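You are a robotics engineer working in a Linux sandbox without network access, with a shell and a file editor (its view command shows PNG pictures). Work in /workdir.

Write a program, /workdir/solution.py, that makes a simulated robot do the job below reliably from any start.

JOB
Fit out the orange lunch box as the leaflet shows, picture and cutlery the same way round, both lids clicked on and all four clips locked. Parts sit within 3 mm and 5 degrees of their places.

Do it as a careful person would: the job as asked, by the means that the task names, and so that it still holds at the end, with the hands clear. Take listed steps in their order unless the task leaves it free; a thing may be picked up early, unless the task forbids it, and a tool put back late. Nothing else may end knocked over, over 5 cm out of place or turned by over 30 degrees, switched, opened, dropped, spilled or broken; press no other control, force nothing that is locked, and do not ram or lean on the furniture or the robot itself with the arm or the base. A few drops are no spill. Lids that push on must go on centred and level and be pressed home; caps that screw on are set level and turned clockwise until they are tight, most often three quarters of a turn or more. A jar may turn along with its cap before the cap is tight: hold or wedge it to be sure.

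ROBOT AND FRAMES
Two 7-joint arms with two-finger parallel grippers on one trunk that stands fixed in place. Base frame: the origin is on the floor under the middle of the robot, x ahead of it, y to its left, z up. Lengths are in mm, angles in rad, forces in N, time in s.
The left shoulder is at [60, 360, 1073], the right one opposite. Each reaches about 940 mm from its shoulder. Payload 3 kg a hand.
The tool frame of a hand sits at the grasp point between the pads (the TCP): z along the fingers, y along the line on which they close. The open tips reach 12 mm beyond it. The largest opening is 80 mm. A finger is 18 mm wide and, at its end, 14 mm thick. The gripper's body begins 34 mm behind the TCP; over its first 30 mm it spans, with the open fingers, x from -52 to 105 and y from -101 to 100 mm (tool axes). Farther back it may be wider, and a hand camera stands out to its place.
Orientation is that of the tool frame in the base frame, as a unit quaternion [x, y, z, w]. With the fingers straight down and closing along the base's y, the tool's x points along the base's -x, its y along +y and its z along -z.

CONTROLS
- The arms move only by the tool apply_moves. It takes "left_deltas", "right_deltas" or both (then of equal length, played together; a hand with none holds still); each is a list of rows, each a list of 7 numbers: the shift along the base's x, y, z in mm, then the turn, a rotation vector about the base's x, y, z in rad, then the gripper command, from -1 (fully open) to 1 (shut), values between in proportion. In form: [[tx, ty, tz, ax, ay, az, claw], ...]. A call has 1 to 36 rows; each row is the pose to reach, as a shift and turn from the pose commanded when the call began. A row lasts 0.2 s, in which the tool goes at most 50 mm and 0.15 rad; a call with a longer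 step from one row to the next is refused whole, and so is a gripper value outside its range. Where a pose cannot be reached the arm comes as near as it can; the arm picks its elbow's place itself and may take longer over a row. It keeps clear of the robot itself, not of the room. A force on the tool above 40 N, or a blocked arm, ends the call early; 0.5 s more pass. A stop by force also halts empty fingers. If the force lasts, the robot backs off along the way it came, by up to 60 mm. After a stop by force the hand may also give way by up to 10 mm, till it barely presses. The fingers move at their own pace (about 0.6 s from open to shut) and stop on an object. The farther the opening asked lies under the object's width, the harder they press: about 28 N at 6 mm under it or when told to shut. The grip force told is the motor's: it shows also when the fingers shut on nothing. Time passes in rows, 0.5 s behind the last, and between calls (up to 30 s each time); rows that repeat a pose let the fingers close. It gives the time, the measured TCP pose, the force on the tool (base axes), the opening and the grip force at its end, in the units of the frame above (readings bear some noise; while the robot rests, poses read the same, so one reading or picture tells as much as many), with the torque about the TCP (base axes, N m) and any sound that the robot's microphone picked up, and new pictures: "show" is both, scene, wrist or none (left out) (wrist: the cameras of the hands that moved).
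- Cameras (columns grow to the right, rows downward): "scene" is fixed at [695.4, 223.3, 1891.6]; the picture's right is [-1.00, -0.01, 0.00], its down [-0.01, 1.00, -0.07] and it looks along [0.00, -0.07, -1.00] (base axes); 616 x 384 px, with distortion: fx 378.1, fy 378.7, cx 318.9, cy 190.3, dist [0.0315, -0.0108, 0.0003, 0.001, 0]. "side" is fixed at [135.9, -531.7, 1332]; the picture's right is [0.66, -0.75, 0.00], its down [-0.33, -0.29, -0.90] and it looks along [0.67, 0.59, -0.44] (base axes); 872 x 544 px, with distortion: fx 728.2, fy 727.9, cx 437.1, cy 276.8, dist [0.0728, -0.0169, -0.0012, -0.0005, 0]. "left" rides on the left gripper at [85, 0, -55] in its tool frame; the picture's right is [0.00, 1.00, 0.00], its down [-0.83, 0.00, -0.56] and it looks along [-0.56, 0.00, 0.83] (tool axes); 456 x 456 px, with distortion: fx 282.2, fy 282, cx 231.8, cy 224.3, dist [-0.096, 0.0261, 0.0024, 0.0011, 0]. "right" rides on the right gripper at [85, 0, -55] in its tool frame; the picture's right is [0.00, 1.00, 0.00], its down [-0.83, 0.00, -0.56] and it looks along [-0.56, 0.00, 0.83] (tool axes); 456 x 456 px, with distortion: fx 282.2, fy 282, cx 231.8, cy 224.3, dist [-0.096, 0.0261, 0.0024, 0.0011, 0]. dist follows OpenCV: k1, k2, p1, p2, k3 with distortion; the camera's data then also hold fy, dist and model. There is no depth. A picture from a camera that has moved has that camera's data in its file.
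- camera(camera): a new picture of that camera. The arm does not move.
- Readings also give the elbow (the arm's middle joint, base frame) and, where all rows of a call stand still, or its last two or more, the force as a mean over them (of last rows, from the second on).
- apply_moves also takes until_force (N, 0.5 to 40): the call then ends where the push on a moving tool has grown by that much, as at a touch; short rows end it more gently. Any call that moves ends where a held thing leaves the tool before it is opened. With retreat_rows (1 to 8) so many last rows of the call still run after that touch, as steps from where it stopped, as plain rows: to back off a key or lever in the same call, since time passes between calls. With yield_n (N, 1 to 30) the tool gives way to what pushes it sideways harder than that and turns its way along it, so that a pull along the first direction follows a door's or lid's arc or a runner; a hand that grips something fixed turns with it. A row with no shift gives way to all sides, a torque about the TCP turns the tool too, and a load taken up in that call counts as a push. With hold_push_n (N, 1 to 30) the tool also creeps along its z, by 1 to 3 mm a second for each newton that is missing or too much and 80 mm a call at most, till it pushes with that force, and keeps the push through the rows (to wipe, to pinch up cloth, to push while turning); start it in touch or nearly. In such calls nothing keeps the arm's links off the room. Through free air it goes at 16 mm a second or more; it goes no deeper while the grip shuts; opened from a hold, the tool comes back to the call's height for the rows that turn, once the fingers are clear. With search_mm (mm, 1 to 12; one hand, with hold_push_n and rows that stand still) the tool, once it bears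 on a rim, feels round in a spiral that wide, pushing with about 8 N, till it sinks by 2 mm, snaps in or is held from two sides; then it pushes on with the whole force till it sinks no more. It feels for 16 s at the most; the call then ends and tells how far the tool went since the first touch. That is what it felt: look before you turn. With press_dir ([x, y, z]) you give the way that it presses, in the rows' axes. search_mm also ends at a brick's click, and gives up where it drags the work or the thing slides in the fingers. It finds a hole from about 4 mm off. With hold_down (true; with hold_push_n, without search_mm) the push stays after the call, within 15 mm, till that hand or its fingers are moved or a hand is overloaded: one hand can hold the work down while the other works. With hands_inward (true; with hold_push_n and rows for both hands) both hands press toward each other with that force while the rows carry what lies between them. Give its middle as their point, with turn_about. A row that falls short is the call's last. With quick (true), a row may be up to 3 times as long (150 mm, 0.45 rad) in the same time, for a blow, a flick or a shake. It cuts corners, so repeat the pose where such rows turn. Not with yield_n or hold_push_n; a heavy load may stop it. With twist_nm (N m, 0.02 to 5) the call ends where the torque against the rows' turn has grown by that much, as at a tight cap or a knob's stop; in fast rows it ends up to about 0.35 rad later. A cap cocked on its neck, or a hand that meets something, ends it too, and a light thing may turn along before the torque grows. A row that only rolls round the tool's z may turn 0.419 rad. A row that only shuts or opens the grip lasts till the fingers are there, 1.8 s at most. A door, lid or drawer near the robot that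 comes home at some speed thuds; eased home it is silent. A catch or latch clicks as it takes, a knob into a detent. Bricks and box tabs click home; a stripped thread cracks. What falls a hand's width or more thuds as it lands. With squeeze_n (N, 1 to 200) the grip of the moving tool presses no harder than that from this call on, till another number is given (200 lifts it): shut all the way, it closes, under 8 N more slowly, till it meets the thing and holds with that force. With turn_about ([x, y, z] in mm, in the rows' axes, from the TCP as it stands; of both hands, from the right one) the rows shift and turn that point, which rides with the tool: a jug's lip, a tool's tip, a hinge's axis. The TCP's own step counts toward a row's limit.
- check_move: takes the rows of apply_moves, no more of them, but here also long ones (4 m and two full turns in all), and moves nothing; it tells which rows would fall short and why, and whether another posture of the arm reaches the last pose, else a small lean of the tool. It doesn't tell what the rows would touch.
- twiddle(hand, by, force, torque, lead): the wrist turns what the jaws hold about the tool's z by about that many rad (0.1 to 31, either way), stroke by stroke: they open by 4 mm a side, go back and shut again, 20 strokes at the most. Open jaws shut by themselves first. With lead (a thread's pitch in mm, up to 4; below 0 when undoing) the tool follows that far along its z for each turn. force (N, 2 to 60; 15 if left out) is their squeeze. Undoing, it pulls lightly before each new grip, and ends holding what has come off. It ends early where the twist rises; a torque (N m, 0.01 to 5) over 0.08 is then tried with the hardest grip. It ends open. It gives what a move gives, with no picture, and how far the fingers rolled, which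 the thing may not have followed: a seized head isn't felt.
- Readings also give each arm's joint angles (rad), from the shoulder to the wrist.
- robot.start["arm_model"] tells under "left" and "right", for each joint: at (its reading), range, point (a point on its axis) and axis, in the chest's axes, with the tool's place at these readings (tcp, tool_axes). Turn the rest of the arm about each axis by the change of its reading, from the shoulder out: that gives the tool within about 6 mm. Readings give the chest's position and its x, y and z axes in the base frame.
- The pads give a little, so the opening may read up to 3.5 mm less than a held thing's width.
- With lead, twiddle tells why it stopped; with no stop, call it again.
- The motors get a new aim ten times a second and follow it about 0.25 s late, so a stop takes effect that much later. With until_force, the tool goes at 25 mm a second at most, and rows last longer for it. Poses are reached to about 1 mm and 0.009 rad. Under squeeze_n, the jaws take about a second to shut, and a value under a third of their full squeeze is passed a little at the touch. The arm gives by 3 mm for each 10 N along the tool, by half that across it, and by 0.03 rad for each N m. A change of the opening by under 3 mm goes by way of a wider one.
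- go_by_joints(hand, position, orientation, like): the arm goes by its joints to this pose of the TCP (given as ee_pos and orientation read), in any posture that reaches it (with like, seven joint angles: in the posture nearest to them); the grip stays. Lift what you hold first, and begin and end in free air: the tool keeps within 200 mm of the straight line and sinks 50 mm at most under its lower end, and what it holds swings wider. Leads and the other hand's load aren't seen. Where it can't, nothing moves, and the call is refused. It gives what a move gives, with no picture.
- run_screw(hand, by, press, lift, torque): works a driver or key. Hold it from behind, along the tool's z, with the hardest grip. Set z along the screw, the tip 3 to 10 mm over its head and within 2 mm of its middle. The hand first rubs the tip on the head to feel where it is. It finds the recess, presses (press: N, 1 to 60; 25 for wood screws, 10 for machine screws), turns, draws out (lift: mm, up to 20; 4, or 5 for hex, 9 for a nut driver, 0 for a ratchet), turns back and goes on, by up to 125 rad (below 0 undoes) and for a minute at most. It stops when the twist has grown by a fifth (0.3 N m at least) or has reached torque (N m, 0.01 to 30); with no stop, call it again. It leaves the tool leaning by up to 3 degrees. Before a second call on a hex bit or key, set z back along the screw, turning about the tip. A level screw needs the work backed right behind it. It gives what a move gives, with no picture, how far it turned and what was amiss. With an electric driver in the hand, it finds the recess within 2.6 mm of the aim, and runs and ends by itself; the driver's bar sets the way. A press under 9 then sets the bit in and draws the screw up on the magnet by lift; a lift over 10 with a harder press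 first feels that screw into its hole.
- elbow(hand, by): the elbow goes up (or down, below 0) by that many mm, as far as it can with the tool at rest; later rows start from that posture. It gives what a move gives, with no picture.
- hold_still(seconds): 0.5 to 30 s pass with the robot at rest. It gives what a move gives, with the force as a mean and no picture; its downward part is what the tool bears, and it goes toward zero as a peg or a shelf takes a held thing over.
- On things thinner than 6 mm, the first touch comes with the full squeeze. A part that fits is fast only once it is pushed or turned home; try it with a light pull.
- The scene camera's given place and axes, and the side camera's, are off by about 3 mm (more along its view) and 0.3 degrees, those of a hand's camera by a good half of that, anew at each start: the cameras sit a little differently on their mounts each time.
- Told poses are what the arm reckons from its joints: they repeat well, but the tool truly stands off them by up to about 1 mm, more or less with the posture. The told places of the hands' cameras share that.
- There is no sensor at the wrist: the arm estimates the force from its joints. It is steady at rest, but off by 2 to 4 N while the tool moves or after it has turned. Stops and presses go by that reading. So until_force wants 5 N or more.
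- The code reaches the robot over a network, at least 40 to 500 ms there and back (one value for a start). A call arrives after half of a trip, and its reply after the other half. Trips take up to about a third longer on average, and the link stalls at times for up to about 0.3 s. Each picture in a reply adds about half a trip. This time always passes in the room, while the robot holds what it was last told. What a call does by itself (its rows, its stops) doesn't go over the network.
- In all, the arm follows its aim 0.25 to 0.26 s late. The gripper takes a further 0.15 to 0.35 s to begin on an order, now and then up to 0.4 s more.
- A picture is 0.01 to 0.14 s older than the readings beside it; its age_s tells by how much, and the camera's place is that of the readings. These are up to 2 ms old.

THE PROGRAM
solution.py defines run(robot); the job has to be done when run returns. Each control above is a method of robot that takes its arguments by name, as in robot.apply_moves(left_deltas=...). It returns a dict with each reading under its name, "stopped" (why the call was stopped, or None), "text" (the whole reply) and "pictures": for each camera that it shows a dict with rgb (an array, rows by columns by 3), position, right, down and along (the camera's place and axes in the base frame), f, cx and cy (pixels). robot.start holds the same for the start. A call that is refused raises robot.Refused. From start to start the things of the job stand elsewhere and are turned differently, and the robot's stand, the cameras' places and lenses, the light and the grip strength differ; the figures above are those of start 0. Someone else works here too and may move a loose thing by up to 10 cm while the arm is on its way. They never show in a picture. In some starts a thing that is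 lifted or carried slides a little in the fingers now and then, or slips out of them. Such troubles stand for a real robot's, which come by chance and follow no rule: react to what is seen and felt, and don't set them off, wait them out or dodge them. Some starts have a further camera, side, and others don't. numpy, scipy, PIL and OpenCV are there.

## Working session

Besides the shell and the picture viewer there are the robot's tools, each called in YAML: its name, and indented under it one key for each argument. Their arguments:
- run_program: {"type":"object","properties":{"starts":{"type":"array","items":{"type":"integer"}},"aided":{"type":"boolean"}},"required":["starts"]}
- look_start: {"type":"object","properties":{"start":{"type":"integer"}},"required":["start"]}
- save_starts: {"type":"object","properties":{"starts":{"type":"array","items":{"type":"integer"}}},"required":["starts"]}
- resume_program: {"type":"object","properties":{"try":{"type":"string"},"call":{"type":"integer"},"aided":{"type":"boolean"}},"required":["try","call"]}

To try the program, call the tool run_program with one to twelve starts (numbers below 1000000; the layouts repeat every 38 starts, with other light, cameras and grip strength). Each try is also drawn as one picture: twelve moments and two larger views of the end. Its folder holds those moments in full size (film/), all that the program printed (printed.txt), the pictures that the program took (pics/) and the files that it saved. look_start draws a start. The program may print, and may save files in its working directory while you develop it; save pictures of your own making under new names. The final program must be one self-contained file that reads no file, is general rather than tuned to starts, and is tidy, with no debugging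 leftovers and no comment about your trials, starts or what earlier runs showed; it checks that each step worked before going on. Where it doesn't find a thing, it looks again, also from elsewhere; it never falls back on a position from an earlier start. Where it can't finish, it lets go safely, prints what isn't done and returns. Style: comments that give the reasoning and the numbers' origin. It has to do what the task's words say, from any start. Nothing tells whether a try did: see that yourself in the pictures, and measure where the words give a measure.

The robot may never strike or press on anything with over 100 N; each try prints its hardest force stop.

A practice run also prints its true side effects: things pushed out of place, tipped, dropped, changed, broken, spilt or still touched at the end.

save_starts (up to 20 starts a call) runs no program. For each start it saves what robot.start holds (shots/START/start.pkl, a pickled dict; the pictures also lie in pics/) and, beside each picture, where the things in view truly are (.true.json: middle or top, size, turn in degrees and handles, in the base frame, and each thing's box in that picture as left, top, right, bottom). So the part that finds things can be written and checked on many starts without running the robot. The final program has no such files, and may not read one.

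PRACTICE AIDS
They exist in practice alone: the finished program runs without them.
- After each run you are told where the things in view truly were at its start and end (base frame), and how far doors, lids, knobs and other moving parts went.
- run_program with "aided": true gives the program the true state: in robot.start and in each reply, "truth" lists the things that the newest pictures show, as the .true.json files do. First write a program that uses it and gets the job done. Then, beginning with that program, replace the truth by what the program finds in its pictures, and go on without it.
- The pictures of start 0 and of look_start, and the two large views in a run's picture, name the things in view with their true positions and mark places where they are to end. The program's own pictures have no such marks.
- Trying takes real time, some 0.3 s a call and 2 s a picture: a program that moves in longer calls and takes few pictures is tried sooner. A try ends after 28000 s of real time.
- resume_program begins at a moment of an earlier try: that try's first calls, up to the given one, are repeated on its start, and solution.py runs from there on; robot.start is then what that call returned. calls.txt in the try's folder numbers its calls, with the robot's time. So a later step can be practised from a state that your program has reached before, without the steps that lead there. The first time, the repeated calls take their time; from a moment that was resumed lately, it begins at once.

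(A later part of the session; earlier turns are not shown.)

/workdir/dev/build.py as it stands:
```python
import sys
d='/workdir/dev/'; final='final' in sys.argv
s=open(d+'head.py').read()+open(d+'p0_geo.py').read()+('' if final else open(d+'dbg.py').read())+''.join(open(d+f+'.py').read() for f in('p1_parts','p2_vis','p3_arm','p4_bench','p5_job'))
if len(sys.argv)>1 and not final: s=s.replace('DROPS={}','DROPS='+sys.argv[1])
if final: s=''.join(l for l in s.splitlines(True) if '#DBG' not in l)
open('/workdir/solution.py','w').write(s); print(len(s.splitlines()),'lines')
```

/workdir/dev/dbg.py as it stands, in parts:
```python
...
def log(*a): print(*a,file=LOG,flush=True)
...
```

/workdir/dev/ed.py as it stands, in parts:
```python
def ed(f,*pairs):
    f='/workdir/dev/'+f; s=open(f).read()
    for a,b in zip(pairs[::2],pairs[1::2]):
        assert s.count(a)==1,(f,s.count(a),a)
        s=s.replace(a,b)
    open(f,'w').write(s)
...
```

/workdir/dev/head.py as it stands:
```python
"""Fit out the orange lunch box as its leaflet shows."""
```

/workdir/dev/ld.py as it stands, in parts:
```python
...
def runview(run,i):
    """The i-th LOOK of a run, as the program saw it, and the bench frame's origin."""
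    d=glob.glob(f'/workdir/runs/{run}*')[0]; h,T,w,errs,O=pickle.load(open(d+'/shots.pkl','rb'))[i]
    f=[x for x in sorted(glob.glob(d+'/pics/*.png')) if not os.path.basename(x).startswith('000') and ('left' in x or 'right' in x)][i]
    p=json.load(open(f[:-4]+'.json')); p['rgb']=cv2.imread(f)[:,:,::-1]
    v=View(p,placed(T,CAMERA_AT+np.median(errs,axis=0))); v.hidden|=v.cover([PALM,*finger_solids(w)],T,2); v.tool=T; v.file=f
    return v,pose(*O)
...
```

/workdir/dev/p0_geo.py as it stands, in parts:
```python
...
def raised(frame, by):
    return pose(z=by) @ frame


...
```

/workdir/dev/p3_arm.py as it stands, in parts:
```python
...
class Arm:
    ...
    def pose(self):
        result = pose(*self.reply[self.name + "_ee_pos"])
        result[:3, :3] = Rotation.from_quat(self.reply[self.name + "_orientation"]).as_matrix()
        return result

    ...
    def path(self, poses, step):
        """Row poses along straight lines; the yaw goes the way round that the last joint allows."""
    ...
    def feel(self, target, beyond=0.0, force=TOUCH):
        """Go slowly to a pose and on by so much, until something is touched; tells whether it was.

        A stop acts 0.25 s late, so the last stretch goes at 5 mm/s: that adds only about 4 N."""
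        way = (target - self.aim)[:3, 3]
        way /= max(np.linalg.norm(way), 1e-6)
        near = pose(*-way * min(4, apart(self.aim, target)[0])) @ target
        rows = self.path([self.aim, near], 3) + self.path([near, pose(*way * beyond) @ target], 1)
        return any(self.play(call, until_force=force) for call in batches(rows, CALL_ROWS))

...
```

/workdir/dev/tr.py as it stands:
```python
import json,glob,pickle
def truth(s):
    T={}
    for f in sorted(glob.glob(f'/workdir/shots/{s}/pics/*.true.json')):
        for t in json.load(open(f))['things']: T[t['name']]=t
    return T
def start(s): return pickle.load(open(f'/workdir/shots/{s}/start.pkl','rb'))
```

View /workdir/runs/045_start107/film.png

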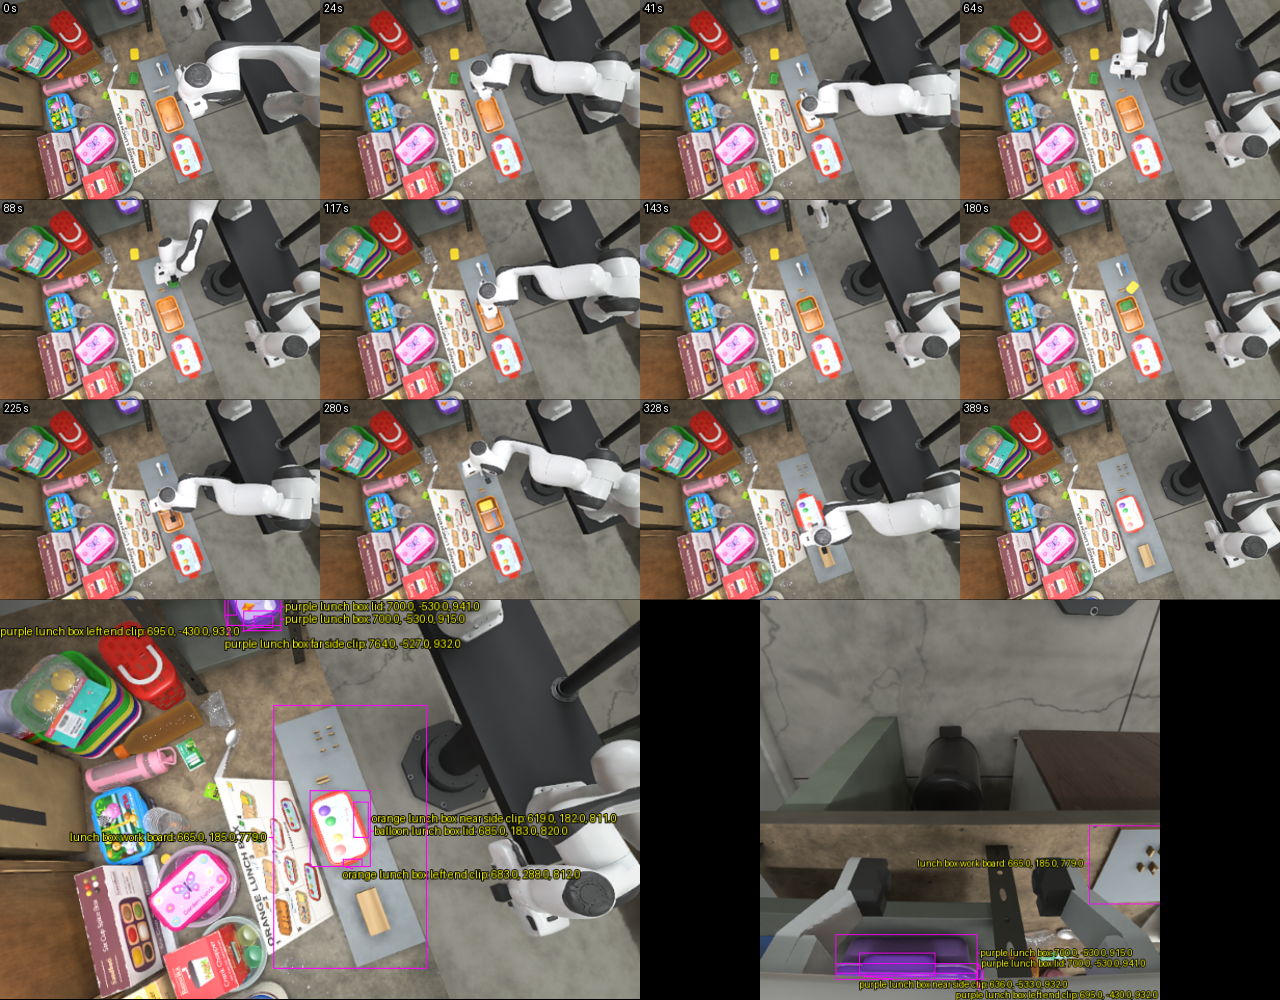

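```bash
cd /workdir/dev && ./lg 045_start107 | grep -n -A22 "PUT tub lid" | cut -c1-200; ./lg 045_start107 | grep -n -A45 "PUT box lid" | cut -c1-220
```

```text
183:PUT tub lid short -1.0 [0.9 0.1] []
184- 208.7 l [-0.2 -54.1 62.6] e41 yaw -89.5 [-0.8 -0.7] err [-0.4 0.4 -0.4] F -0.1 -2.6 0.6 w 74.6 43.7
185- 209.8 l [-0.3 -54.3 62.4] e41 yaw -89.5 [-0.4 -0.6] err [-0.1 -0.2 -0.2] F 0.3 -2.8 1.1 w 80.0 0.0
186- 211.2 l [-0.9 -53.5 107.7] e39 yaw -89.5 [-0.4 -0.7] err [-0.2 0 0.1] F 0.8 -1.1 -0.3 w 80.0 0.2
187- 212.6 l [-0.9 -54.2 76.2] e39 yaw -88.9 [0.3 0.3] err [-0.3 -0.2 -0.4] F 1.5 0.8 -0.2 w 0.0 29.4
188- 213.6 l [-0.9 -54.2 76.4] e39 yaw -88.9 [0.3 0.3] err [-0.2 -0.1 -0.1] F 1.6 0.2 -0.3 w 0.0 29.3
189- 214.5 l [-0.9 -54.2 76.3] e39 yaw -88.9 [0.3 0.3] err [-0.2 -0.1 -0.2] F 1.4 0.3 0.0 w 0.0 29.6
190- 218.5 l [-0.1 -54.1 56.5] e41 yaw -88.9 [0.1 -0.2] err [0.5 -0.1 5.9] F 0.8 -1.4 0.1 w 0.0 29.8 TOUCH17
191-PRESS tub lid short -0.1 []
192- 219.7 l [-1.5 -54. 68.] e41 yaw -88.9 [-0.2 0.5] err [-0.9 0 -0.6] F -0.5 0.2 -1.2 w 0.0 29.5
193- 223.6 l [1.1 -54. 56.3] e41 yaw -89.4 [0.1 -0.2] err [0.7 0.1 8.7] F 1.6 -0.8 4.1 w 0.0 29.4 TOUCH16
194-PRESS tub lid short -0.3 []
195- 224.8 l [-2. -54. 67.4] e40 yaw -88.9 [0.1 -0.1] err [-1.4 0 -1.2] F 0.2 -0.4 0.5 w 0.0 29.9
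196- 230.1 l [3.2 -54.8 55.2] e40 yaw -88.9 [0 -0.3] err [1.6 -0.7 11.4] F -0.6 -1.0 2.0 w 0.0 29.6 heard: snap TOUCH22
197-PRESS tub lid short -1.4 ['snap']
198- 231.3 l [-0.3 -54.5 67.8] e41 yaw -88.9 [0.2 0.] err [0.3 -0.5 -0.8] F 0.2 -0.1 0.1 w 0.0 28.7
199- 233.2 l [-0.7 -28.9 111.] e19 yaw -47.9 [-0.1 -0.3] err [-0.2 0.9 0.6] F -0.4 -0.6 -0.7 w 79.7 0.1
200- 235.1 l [-0.5 -5.3 152.8] e3 yaw -7.0 [-0.1 0.4] err [0.1 -0.2 -0.1] F -1.5 -3.3 -4.2 w 79.7 0.0
201- 235.9 l [-0.6 -1.1 159.4] e0 yaw -0.1 [0.2 -0.3] err [0 -0.2 -0.6] F -1.6 -1.6 -1.0 w 79.7 0.1
202- LOOK 14 | div 687 166 794 y0 t0 | tub 687 131 788 y181 t0 | spoon 647 -100 784 y0 t0 | fork 605 -100 783 y0 t0 | tlid 687 131 806 y180 t0 | lid 675 435 799 y0 t0 | box 685 184 794 y0 t0
203- measure orange box free 0.88 flat 0.92 seen 1.00 [-0.6 -1.5 0 0 0 0.2] free-flat [-2.1 0.1 -2.3 -0.1 2.5 -0.]
204- measure tub lid free 0.97 flat 0.96 seen 1.00 [1.2 -54.6 32.6 0 0 0.4] free-flat [0.3 -0.1 -1.6 0.7 -0.4 0.1]
205-INSPECT tub lid 1.9 mm 0.2 deg [1.6 0.9 0 0 0 0.2]
310:PUT box lid short 0.2 [0 -0.] []
311- 332.7 l [-1.7 110.7 56.4] e8 yaw -89.2 [-4.1 0.1] err [0 0 0.] F -1.2 -1.0 0.1 w 64.0 0.0
312- 334.1 l [-1.8 117.3 100.4] e8 yaw -89.2 [-4.1 0.1] err [-0.1 0.4 -0.7] F 0.8 -0.7 -1.3 w 64.0 0.0
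313- 335.9 l [-0.6 -1.3 88.5] e10 yaw -89.4 [-0.2 -0.2] err [-0.1 -0.5 0.5] F 2.1 1.0 -0.4 w 0.0 30.9
314- 339.2 l [-0.3 -1. 68.6] e11 yaw -89.5 [0 -0.3] err [0.1 -0.3 6.6] F -3.7 -0.3 2.5 w 0.0 30.9 TOUCH13
315-PRESS box lid short 0.6 []
316- 340.2 l [-0.3 -0.8 79.4] e11 yaw -89.5 [-0.3 0.3] err [0.2 0 -0.6] F -2.2 0.5 2.2 w 0.0 31.2 heard: snap
317- 342.1 l [-1.1 -0.5 116.6] e-5 yaw -47.9 [0 0.3] err [-0.7 0.3 0.] F -3.2 -0.8 -1.4 w 79.7 0.0
318- 344.0 l [-0.3 -1.2 153.9] e-18 yaw -6.7 [0.2 0.3] err [0.2 -0.4 0.1] F -4.7 -2.9 -3.0 w 79.7 0.1
319- 344.8 l [-0.4 -0.5 161.1] e-20 yaw -0.0 [0.1 0.1] err [0.1 0.3 1.1] F -1.1 -2.5 -2.8 w 79.7 0.0
320- LOOK 23 | div 686 166 794 y0 t0 | tub 686 130 788 y181 t0 | spoon 704 219 792 y0 t0 | fork 664 220 791 y0 t0 | tlid 686 130 806 y181 t0 | lid 684 183 821 y1 t0 | box 684 184 794 y0 t0
321- measure box lid free 1.00 flat 1.00 seen 1.00 [-0.6 -1.4 46. 0 0 0.8] free-flat [0 0.1 0.5 -0.2 0 -0.1]
322-INSPECT box lid 0.0 mm 0.0 deg [0 0 0 0 0 0.]
323-STEP near clip
324- 347.0 l [-80.7 -2.7 86.2] e-19 yaw 0.9 [0.2 0.1] err [0.1 0.2 0.2] F -3.3 -1.9 -1.1 w 0.0 34.0
325- 350.8 l [-81.1 -3.5 48.9] e-20 yaw 0.9 [0.2 0.1] err [-0.3 -0.6 -0.1] F -0.4 -0.6 0.6 w 0.0 33.9
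326- 352.5 l [-85. -3.1 90.8] e-18 yaw 0.9 [0.2 0.1] err [-0.2 -0.1 -0.2] F -0.6 0.2 -2.3 w 0.0 34.6
327-CLIP near clip []
328- 353.7 l [-0.6 -1.4 159.9] e-22 yaw 0.0 [-0.3 0.1] err [0 0 -0.1] F -0.1 -0.7 -0.9 w 80.0 0.0
329- LOOK 24 | div 686 166 794 y0 t0 | tub 687 130 788 y181 t0 | spoon 704 219 792 y0 t0 | fork 665 220 791 y0 t0 | tlid 687 130 806 y181 t0 | lid 685 183 821 y1 t0 | box 684 184 794 y0 t0
330- measure box lid free 1.00 flat 0.99 seen 1.00 [-0.4 -1.5 46. 0 0 0.8] free-flat [0.1 0.1 0.3 -0.2 -0.3 -0.]
331-INSPECT box lid 0.0 mm 0.0 deg [0 0 0 0 0 0.]
332-STEP far clip
333- 355.9 l [79.4 -0.1 85.9] e-23 yaw 1.1 [-0.2 -0.] err [-0.3 -0.2 -0.1] F -0.8 2.2 -1.0 w 0.0 34.2
334- 359.7 l [79.5 -0.2 49.1] e-23 yaw 1.1 [-0.2 0.1] err [-0.2 -0.3 0.1] F 0.7 -1.1 0.2 w 0.0 34.3
335- 361.4 l [83.6 0.3 91.] e-23 yaw 1.0 [-0.2 -0.] err [-0.1 0.1 0.] F 0.7 -1.8 -0.3 w 0.0 34.1
336-CLIP far clip []
337- 362.6 l [-0.9 -1.3 160.1] e-21 yaw -0.1 [0 -0.3] err [-0.5 0.2 0.1] F 1.0 -4.1 -1.0 w 80.0 0.0
338- LOOK 25 | div 686 166 794 y0 t0 | tub 687 130 788 y181 t0 | spoon 704 219 792 y0 t0 | fork 665 220 791 y0 t0 | tlid 687 130 806 y181 t0 | lid 685 183 821 y1 t0 | box 684 184 794 y0 t0
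339- measure box lid free 1.00 flat 0.99 seen 1.00 [-0.6 -1.7 46. 0 0 0.8] free-flat [0 0.2 -0.3 -0.2 -0.1 -0.1]
340-INSPECT box lid 0.0 mm 0.0 deg [0 0 0 0 0 -0.]
341-STEP right clip
342- 364.5 l [1.9 -126.2 85.8] e-19 yaw 1.3 [0.1 -0.1] err [0 0.1 -0.2] F 2.0 -1.5 1.4 w 0.0 33.9
343- 368.3 l [2.1 -126.6 48.4] e-19 yaw 1.3 [0 -0.1] err [0.2 -0.3 -0.6] F -2.6 -1.3 -0.5 w 0.0 33.8 heard: click, click, click
344- 370.0 l [2.4 -130.5 90.4] e-21 yaw 1.3 [0 -0.1] err [0.4 -0.2 -0.6] F 0.4 -0.7 -2.3 w 0.0 33.6
345-CLIP right clip ['click', 'click', 'click']
346- 372.2 l [0.3 -2.2 160.1] e-22 yaw 0.2 [0.1 -0.1] err [0.9 -0.6 0.1] F -0.3 -1.8 -0.4 w 80.0 0.0
347- LOOK 26 | div 686 166 794 y0 t0 | tub 687 130 788 y181 t0 | spoon 704 219 792 y0 t0 | fork 665 220 791 y0 t0 | tlid 687 130 806 y181 t0 | lid 685 183 820 y1 t0 | box 684 184 794 y0 t0
348- measure box lid free 1.00 flat 1.00 seen 1.00 [-0.2 -1.7 46. 0 0 0.8] free-flat [0 0.1 0 -0.2 0 -0.1]
349-INSPECT box lid 0.0 mm 0.0 deg [0 0 0 0 0 -0.]
350-STEP left clip
351- 375.3 l [-2.9 123.7 85.4] e-29 yaw 0.9 [0 -0.] err [-0.2 0.7 -0.6] F -1.5 -1.3 -3.3 w 0.0 32.9
352- 379.0 l [-2.7 123.2 49.2] e-29 yaw 0.9 [0 -0.1] err [0 0.2 0.2] F 0.4 -1.3 3.9 w 0.0 33.5 heard: click
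353- 380.6 l [-2.9 127.1 90.8] e-27 yaw 0.9 [0 -0.] err [-0.1 0.1 -0.2] F -1.2 0.3 -1.2 w 0.0 33.3
354-CLIP left clip ['click']
355- 382.1 l [0 -1.8 160.8] e-23 yaw -0.0 [0.1 0.1] err [0.3 -0.1 0.8] F 0.6 0.9 -0.1 w 79.7 0.0
```

```bash
cd /workdir/dev && cat ed.py mont.py && python3 - <<'E'
from ed import *
ed('p3_arm.py','''        """Go slowly to a pose and on by so much, until something is touched; tells whether it was.
''','''        """Go slowly to a pose and on down by so much, until something is touched; tells whether it was.
''','''self.path([near, pose(*way * beyond) @ target], 1)''','''self.path([near, raised(target, -beyond)], 1)''')
E
for s in 100 102 103; do echo == $s; ./lg 044_start$s | grep -A40 "TEST DROP" | grep -v "^ [0-9]" | cut -c1-200; done
cat > t.py <<'E'
from ld import *
ims=[]
for s in (100,102,103,101):
    v,O=runview(f'044_start{s}',3); ims.append((v.rgb[::-1,::-1,::-1]*255).astype(np.uint8))
cv2.imwrite('m.png',np.vstack([np.hstack(ims[:2]),np.hstack(ims[2:])]))
E
python3 t.py
```

```text
def ed(f,*pairs):
    f='/workdir/dev/'+f; s=open(f).read()
    for a,b in zip(pairs[::2],pairs[1::2]):
        assert s.count(a)==1,(f,s.count(a),a)
        s=s.replace(a,b)
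    open(f,'w').write(s)
def between(f,a,b,new):
    f='/workdir/dev/'+f; s=open(f).read(); i=s.index(a); j=s.index(b,i+1) if b else len(s)
    open(f,'w').write(s[:i]+new+s[j:])
import sys,cv2,numpy as np,glob,os
def mont(files,cols=3,scale=1.0,flip=True,out='/workdir/dev/m.png'):
    ims=[]
    for f in files:
        im=cv2.imread(f) if isinstance(f,str) else f
        if flip and im.shape[0]==im.shape[1]: im=im[::-1,::-1]
        im=cv2.resize(im,None,fx=scale,fy=scale,interpolation=cv2.INTER_CUBIC if scale>1 else cv2.INTER_AREA)
        if isinstance(f,str): cv2.putText(im,os.path.basename(f)[:-4],(3,14),0,0.5,(0,255,255),1)
        ims.append(im)
    H=max(i.shape[0] for i in ims);W=max(i.shape[1] for i in ims)
    ims=[cv2.copyMakeBorder(i,0,H-i.shape[0],0,W-i.shape[1],0) for i in ims]
    cols=min(cols,len(ims))
    while len(ims)%cols: ims.append(ims[0]*0)
    cv2.imwrite(out,np.vstack([np.hstack(ims[i:i+cols]) for i in range(0,len(ims),cols)]))
if __name__=='__main__':
    mont(sys.argv[3:],int(sys.argv[1]),float(sys.argv[2]))
== 100
TROUBLE TEST DROP
 LOOK 3 | div 635 142 787 y3 t54 | tub 671 -50 785 y0 t0 | spoon 597 -100 784 y0 t0 | fork 555 -100 783 y0 t0 | tlid 587 -239 766 y-1 t0 | lid 625 435 799 y0 t0 | box 635 185 794 y0 t0
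 measure divider free 0.00 flat 0.00 seen 0.00 [-54.1 63.6 3. 0 0 89.7] free-flat [0 0 -43.7 0 0 -0.]
 LOOK 4 | div 635 142 787 y3 t54 | tub 671 -50 785 y0 t0 | spoon 597 -100 784 y0 t0 | fork 555 -100 783 y0 t0 | tlid 587 -239 766 y-1 t0 | lid 625 435 799 y0 t0 | box 635 185 794 y0 t0
 measure orange box free 0.97 flat 0.96 seen 1.00 [0.1 0.8 0 0 0 -0.] free-flat [-0.2 -0.1 -0.4 0.2 0.3 0.1]
== 102
TROUBLE TEST DROP
 LOOK 3 | div 736 50 778 y-5 t71 | tub 743 -275 776 y39 t0 | spoon 697 -100 784 y0 t0 | fork 655 -100 783 y0 t0 | tlid 811 -65 775 y-5 t0 | lid 725 435 799 y0 t0 | box 735 185 794 y0 t0
 measure divider free 0.00 flat 0.00 seen 0.00 [-54.4 43.5 3. 0 0 89.8] free-flat [0 0 -43.7 0 0 -0.]
 measure divider free 0.00 flat 0.00 seen 0.00 [-54.3 52.4 3. 0 0 89.8] free-flat [0 0 -43.7 0 0 -0.]
 LOOK 4 | div 736 50 778 y-5 t71 | tub 743 -275 776 y39 t0 | spoon 697 -100 784 y0 t0 | fork 655 -100 783 y0 t0 | tlid 811 -65 775 y-5 t0 | lid 725 435 799 y0 t0 | box 735 185 794 y0 t0
 measure orange box free 0.98 flat 0.98 seen 1.00 [0.1 -0.5 0 0 0 0.] free-flat [0 0 -0.2 0 0 0.]
== 103
TROUBLE TEST DROP
 LOOK 3 | div 686 83 787 y-1 t54 | tub 814 -125 776 y103 t0 | spoon 647 -150 784 y0 t0 | fork 605 -150 783 y0 t0 | tlid 616 -266 771 y15 t12 | lid 675 385 799 y0 t0 | box 685 135 794 y0 t0
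 measure divider free 0.00 flat 0.00 seen 0.00 [-54.3 55.9 3. 0 0 90.1] free-flat [0 0 -43.7 0 0 -0.]
 measure divider free 0.00 flat 0.00 seen 0.00 [-54.4 59.3 3. 0 0 90.1] free-flat [0 0 -43.7 0 0 -0.]
 measure divider free 0.00 flat 0.00 seen 0.00 [-54.3 63.7 3. 0 0 90.1] free-flat [0 0 -43.7 0 0 -0.]
 LOOK 4 | div 686 83 787 y-1 t54 | tub 814 -125 776 y103 t0 | spoon 647 -150 784 y0 t0 | fork 605 -150 783 y0 t0 | tlid 616 -266 771 y15 t12 | lid 675 385 799 y0 t0 | box 685 135 794 y0 t0
 measure orange box free 0.97 flat 0.97 seen 1.00 [-0.3 0 0 0 0 0.] free-flat [-0.1 0 -0.8 0.1 0.2 0.]
```

View /workdir/dev/m.png

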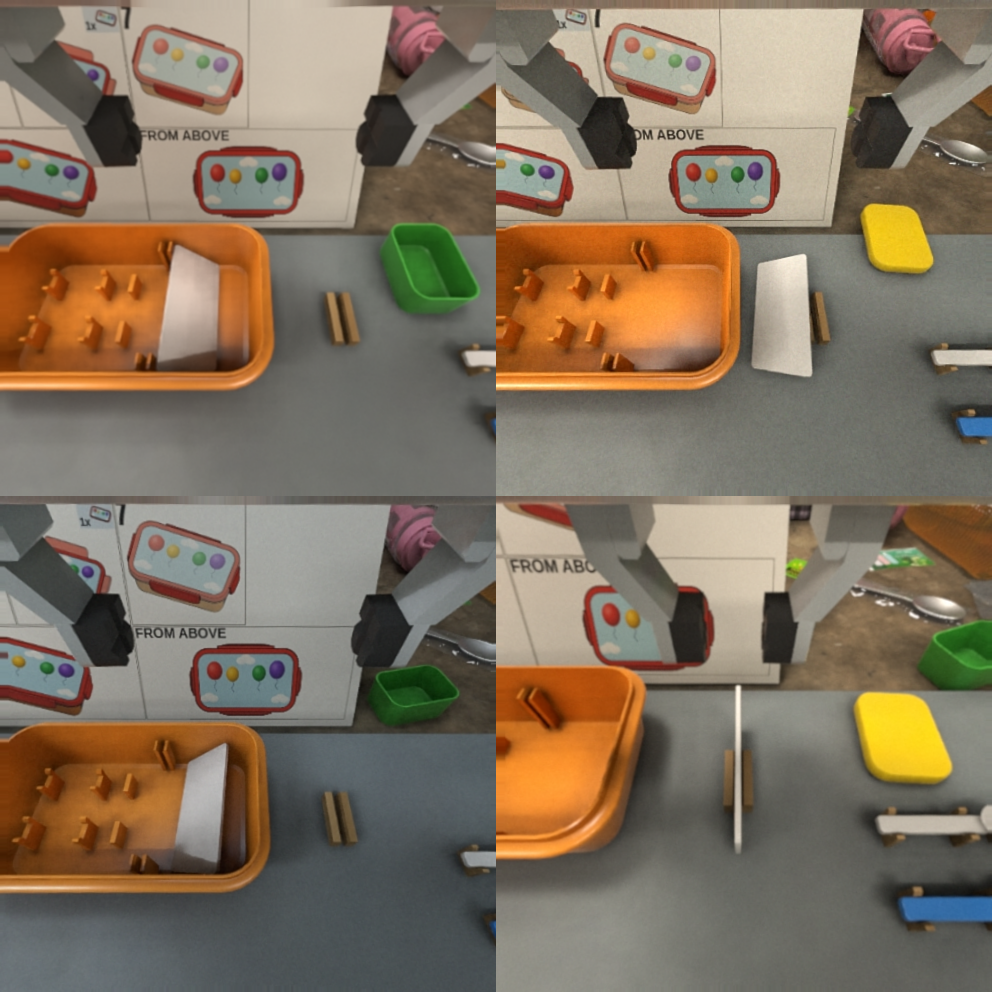

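```bash
cd /workdir/dev && grep -l -i -E "slipped|left the|leaves" ../runs/*/log.txt; for r in $(grep -l -i -E "slipped|left the|leaves" ../runs/*/log.txt | cut -d/ -f3); do echo == $r; ./lg $r | grep -i -B5 -A3 -m1 -E "slipped|left the|leaves" | cut -c1-220; done
```

```text
../runs/025_start42/log.txt
../runs/035_start57/log.txt
../runs/037_start62/log.txt
../runs/037_start67/log.txt
../runs/042_start77/log.txt
== 025_start42
 247.8 r [-36.9 -268.4 100.5] e106 yaw 90.3 [0.2 -0.1] err [0.3 -0.3 0.6] F 0.9 -0.8 -0.7 w 8.7 43.9
 249.3 r [-88. -133.3 83.7] e101 yaw 90.1 [0 -0.2] err [0.3 -0.2 0.3] F 0.4 -1.8 0.9 w 8.7 43.6
 LOOK 21 | div 785 117 794 y0 t0 | tub 784 81 788 y180 t0 | spoon 697 -16 842 y0 t0 | fork 764 170 791 y0 t0 | tlid 784 81 807 y0 t0 | lid 775 385 799 y0 t0 | box 784 135 794 y0 t0
 in hand spoon 0.95 seen 0.70 [-0.3 0.3 0.4 0.2 -0.1 -0.2] off nominal [0.4 0.3 0.8 0.2 -0.1 -0.2]
 250.7 r [-87.8 -132.6 26.7] e100 yaw 89.6 [-0.2 0.1] err [0.1 0.8 0.9] F 1.0 -0.7 1.1 w 0.0 34.3
 251.6 r [-88. -132.9 24.8] e101 yaw 89.6 [-0.2 0.2] err [-0.1 0.6 15.] F -0.8 -0.2 -1.4 w 0.0 34.4 stopped in row 2 (right hand): the held thing left the tool; the commanded pose is now the measured one
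 252.8 r [-88. -132.6 24.4] e100 yaw 89.6 [-0.3 0.2] err [0 0.3 -0.4] F -1.5 0.3 0.4 w 12.0 0.2
 254.2 r [-88.3 -132.6 69.6] e103 yaw 89.6 [-0.2 0.2] err [-0.5 0.1 -0.2] F -0.8 0.3 -0.3 w 12.0 0.0
PLAN spoon left [0 16. 10 0 0 -90.] 8.8 None
== 035_start57
 118.0 r [124.9 -353.9 31.4] e-7 yaw -28.6 [-0.1 -0.1] err [0.2 0.3 -0.1] F 0.1 -1.2 -0.6 w 74.7 40.1
 119.2 r [125.1 -353.9 86.7] e-7 yaw -28.6 [-0.1 -0.1] err [0.3 0.2 0.2] F 1.2 -0.7 -1.2 w 74.7 39.8
 121.1 r [49.9 -292.9 87.9] e-28 yaw 13.1 [-0.1 0.2] err [0.4 -0.3 0.1] F -0.1 0.0 1.2 w 74.7 40.0
 123.0 r [-25.8 -231.5 89.2] e-55 yaw 54.8 [0.3 0.] err [-0.1 -0.3 0.2] F -0.1 -0.7 2.2 w 64.6 0.1
 124.2 r [-26.1 -230.8 88.8] e-27 yaw 54.9 [0.3 0.] err [-0.3 0.5 -0.3] F -0.7 0.9 1.4 w 0.0 31.1
 125.0 r [-26.2 -230.9 88.4] e-27 yaw 55.1 [0.2 0.1] err [62.3 -50.9 -1.7] F 0.2 -0.8 3.0 w 0.0 31.2 stopped in row 1 (right hand): the held thing left the tool; the commanded pose is now the measured one
TROUBLE the right arm did not get there: stopped in row 1 (right hand): the held thing left the tool; the commanded pose is now the measured one
 126.1 r [-25.6 -231.3 110.4] e-27 yaw 55.1 [0.3 0.] err [0.6 -0.4 0.4] F 1.1 -1.7 2.8 w 0.0 30.6
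STEP tub lid
== 037_start62
 measure divider free 0.99 flat 0.98 seen 1.00 [-5.1 -159.8 0 0 0 0.] free-flat [-2.7 0 4.4 0 6.1 0.1]
 30.6 l [-4.4 -160 63.9] e38 yaw 0.3 [-0.2 0.2] err [0.5 -0.1 0.9] F -0.2 -1.9 -0.6 w 19.8 0.0
 33.3 l [-5. -159.8 37.9] e38 yaw -0.1 [0.2 -0.1] err [-0.1 0.1 -1.1] F 1.7 1.1 2.7 w 19.8 0.1
 34.3 l [-5.1 -159.7 38.2] e38 yaw -0.1 [0.2 -0.1] err [-0.2 0.2 -0.8] F -0.8 -0.2 1.4 w 2.3 24.7
 35.5 l [-5.3 -159.7 57.9] e38 yaw -0.1 [0.2 -0.1] err [-0.4 0.2 -1.1] F -1.8 2.2 -0.8 w 0.0 19.5
 36.6 l [-5.7 -160 85.7] e36 yaw -0.1 [0.2 -0.2] err [-0.5 -0.1 -27.7] F -0.1 0.9 2.1 w 0.0 19.7 stopped in row 3 (left hand): the held thing left the tool; the commanded pose is now the measured one
TROUBLE the left arm did not get there: stopped in row 3 (left hand): the held thing left the tool; the commanded pose is now the measured one
 37.6 l [-5.7 -159.4 108.7] e34 yaw -0.1 [0.2 -0.1] err [0 0.6 -1.3] F -0.4 -0.5 -0.3 w 0.0 19.7
STEP divider
== 037_start67
 114.1 r [131.3 -371. 31.1] e-2 yaw -15.2 [-0.3 0.] err [-0.3 0.2 -0.4] F -0.1 0.1 -0.7 w 74.9 27.9
 115.6 r [131.2 -371.1 86.1] e-2 yaw -15.2 [-0.3 0.] err [-0.3 0 -0.3] F 0.5 0.3 -1.4 w 74.9 28.0
 117.7 r [81.8 -253.1 100.7] e-22 yaw 24.1 [-0.1 -0.] err [0.3 -0.5 0.6] F -1.0 1.3 -2.6 w 74.9 27.7
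 119.9 r [31. -133.8 114.] e-42 yaw 63.8 [-0.2 0.] err [-0.6 0.2 0.1] F 0.3 0.2 -3.2 w 74.9 28.0
 121.4 r [31.2 -133.8 114.1] e-8 yaw 64.3 [-0.2 0.] err [-0.3 0.2 0.2] F 0.0 0.7 -3.1 w 74.9 27.9
 123.6 r [-1. -55.2 122.9] e-21 yaw 90.5 [-0.3 -0.] err [0.7 -0.2 -0.2] F 0.8 0.1 -2.9 w 25.3 0.1 stopped in row 4 (right hand): the held thing left the tool; the commanded pose is now the measured one
TROUBLE the right arm did not get there: stopped in row 4 (right hand): the held thing left the tool; the commanded pose is now the measured one
 124.7 r [-1.3 -55.1 123.7] e-21 yaw 90.5 [-0.2 0.1] err [-0.3 0.1 -4.2] F 0.9 -0.5 -3.3 w 0.0 21.9 stopped in row 1 (right hand): the held thing left the tool; the commanded pose is now the measured one
 125.8 r [-1.3 -55.6 128.6] e-21 yaw 90.5 [-0.2 0.1] err [0 -0.5 -0.1] F 1.0 -0.5 -3.7 w 0.0 21.9
== 042_start77
 35.7 l [-5.9 -160.4 63.7] e33 yaw 0.2 [0 -0.1] err [-0.1 -0.2 0.7] F -0.5 -1.3 -2.9 w 20.0 0.0
 38.8 l [-5.5 -160.3 39.4] e33 yaw 0.2 [0 -0.1] err [0.3 -0.1 0.4] F -1.4 1.8 2.0 w 20.0 0.1
 40.1 l [-5.5 -160.3 39.5] e33 yaw 0.2 [0 -0.1] err [0.3 -0.1 0.5] F -1.3 1.5 2.0 w 2.6 21.0
 41.3 l [-6.1 -160.8 59.2] e33 yaw 0.2 [0 -0.1] err [-0.3 -0.6 0.2] F -0.3 2.0 1.4 w 2.6 21.3
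 42.6 l [-5.5 -159.5 114.1] e30 yaw 0.2 [0 -0.1] err [0.4 0.8 0.1] F 2.5 0.9 1.2 w 2.6 21.3
 44.0 l [-2.7 -85.6 113.1] e27 yaw 0.3 [0.1 -0.2] err [-3. -67.6 0.6] F 0.4 1.9 2.1 w 0.0 16.0 stopped in row 4 (left hand): the held thing left the tool; the commanded pose is now the measured one
TROUBLE the left arm did not get there: stopped in row 4 (left hand): the held thing left the tool; the commanded pose is now the measured one
 44.9 l [-2.7 -87.9 113.3] e27 yaw 0.1 [0 -0.1] err [0 -2.3 0.2] F 1.0 0.7 1.0 w 0.0 16.4
 45.8 l [-2.6 -88.1 117.6] e27 yaw 0.2 [0 -0.1] err [0.1 -2.5 -0.5] F 1.6 0.8 0.4 w 0.0 15.8
```

```bash
cd /workdir/dev && python3 build.py "{'tub':1,'tub lid':1,'tries':4}"; python3 - <<'E'
import glob,re
for f in sorted(glob.glob('/workdir/runs/0[34]*/log.txt')):
    m=[float(x.group(1)) for l in open(f) if (x:=re.match(r'\s+[\d.]+ [lr] \[\s*(-?[\d.]+).* w ([\d.]+) ([\d.]+)',l)) and float(x.group(2))>1 and float(x.group(3))>10]
    if m and min(m)<-110: print(f,min(m))
E
```

```text
1375 lines
/workdir/runs/032_start49/log.txt -403.6
/workdir/runs/035_start54/log.txt -173.7
/workdir/runs/037_start63/log.txt -175.0
/workdir/runs/042_start73/log.txt -112.6
```

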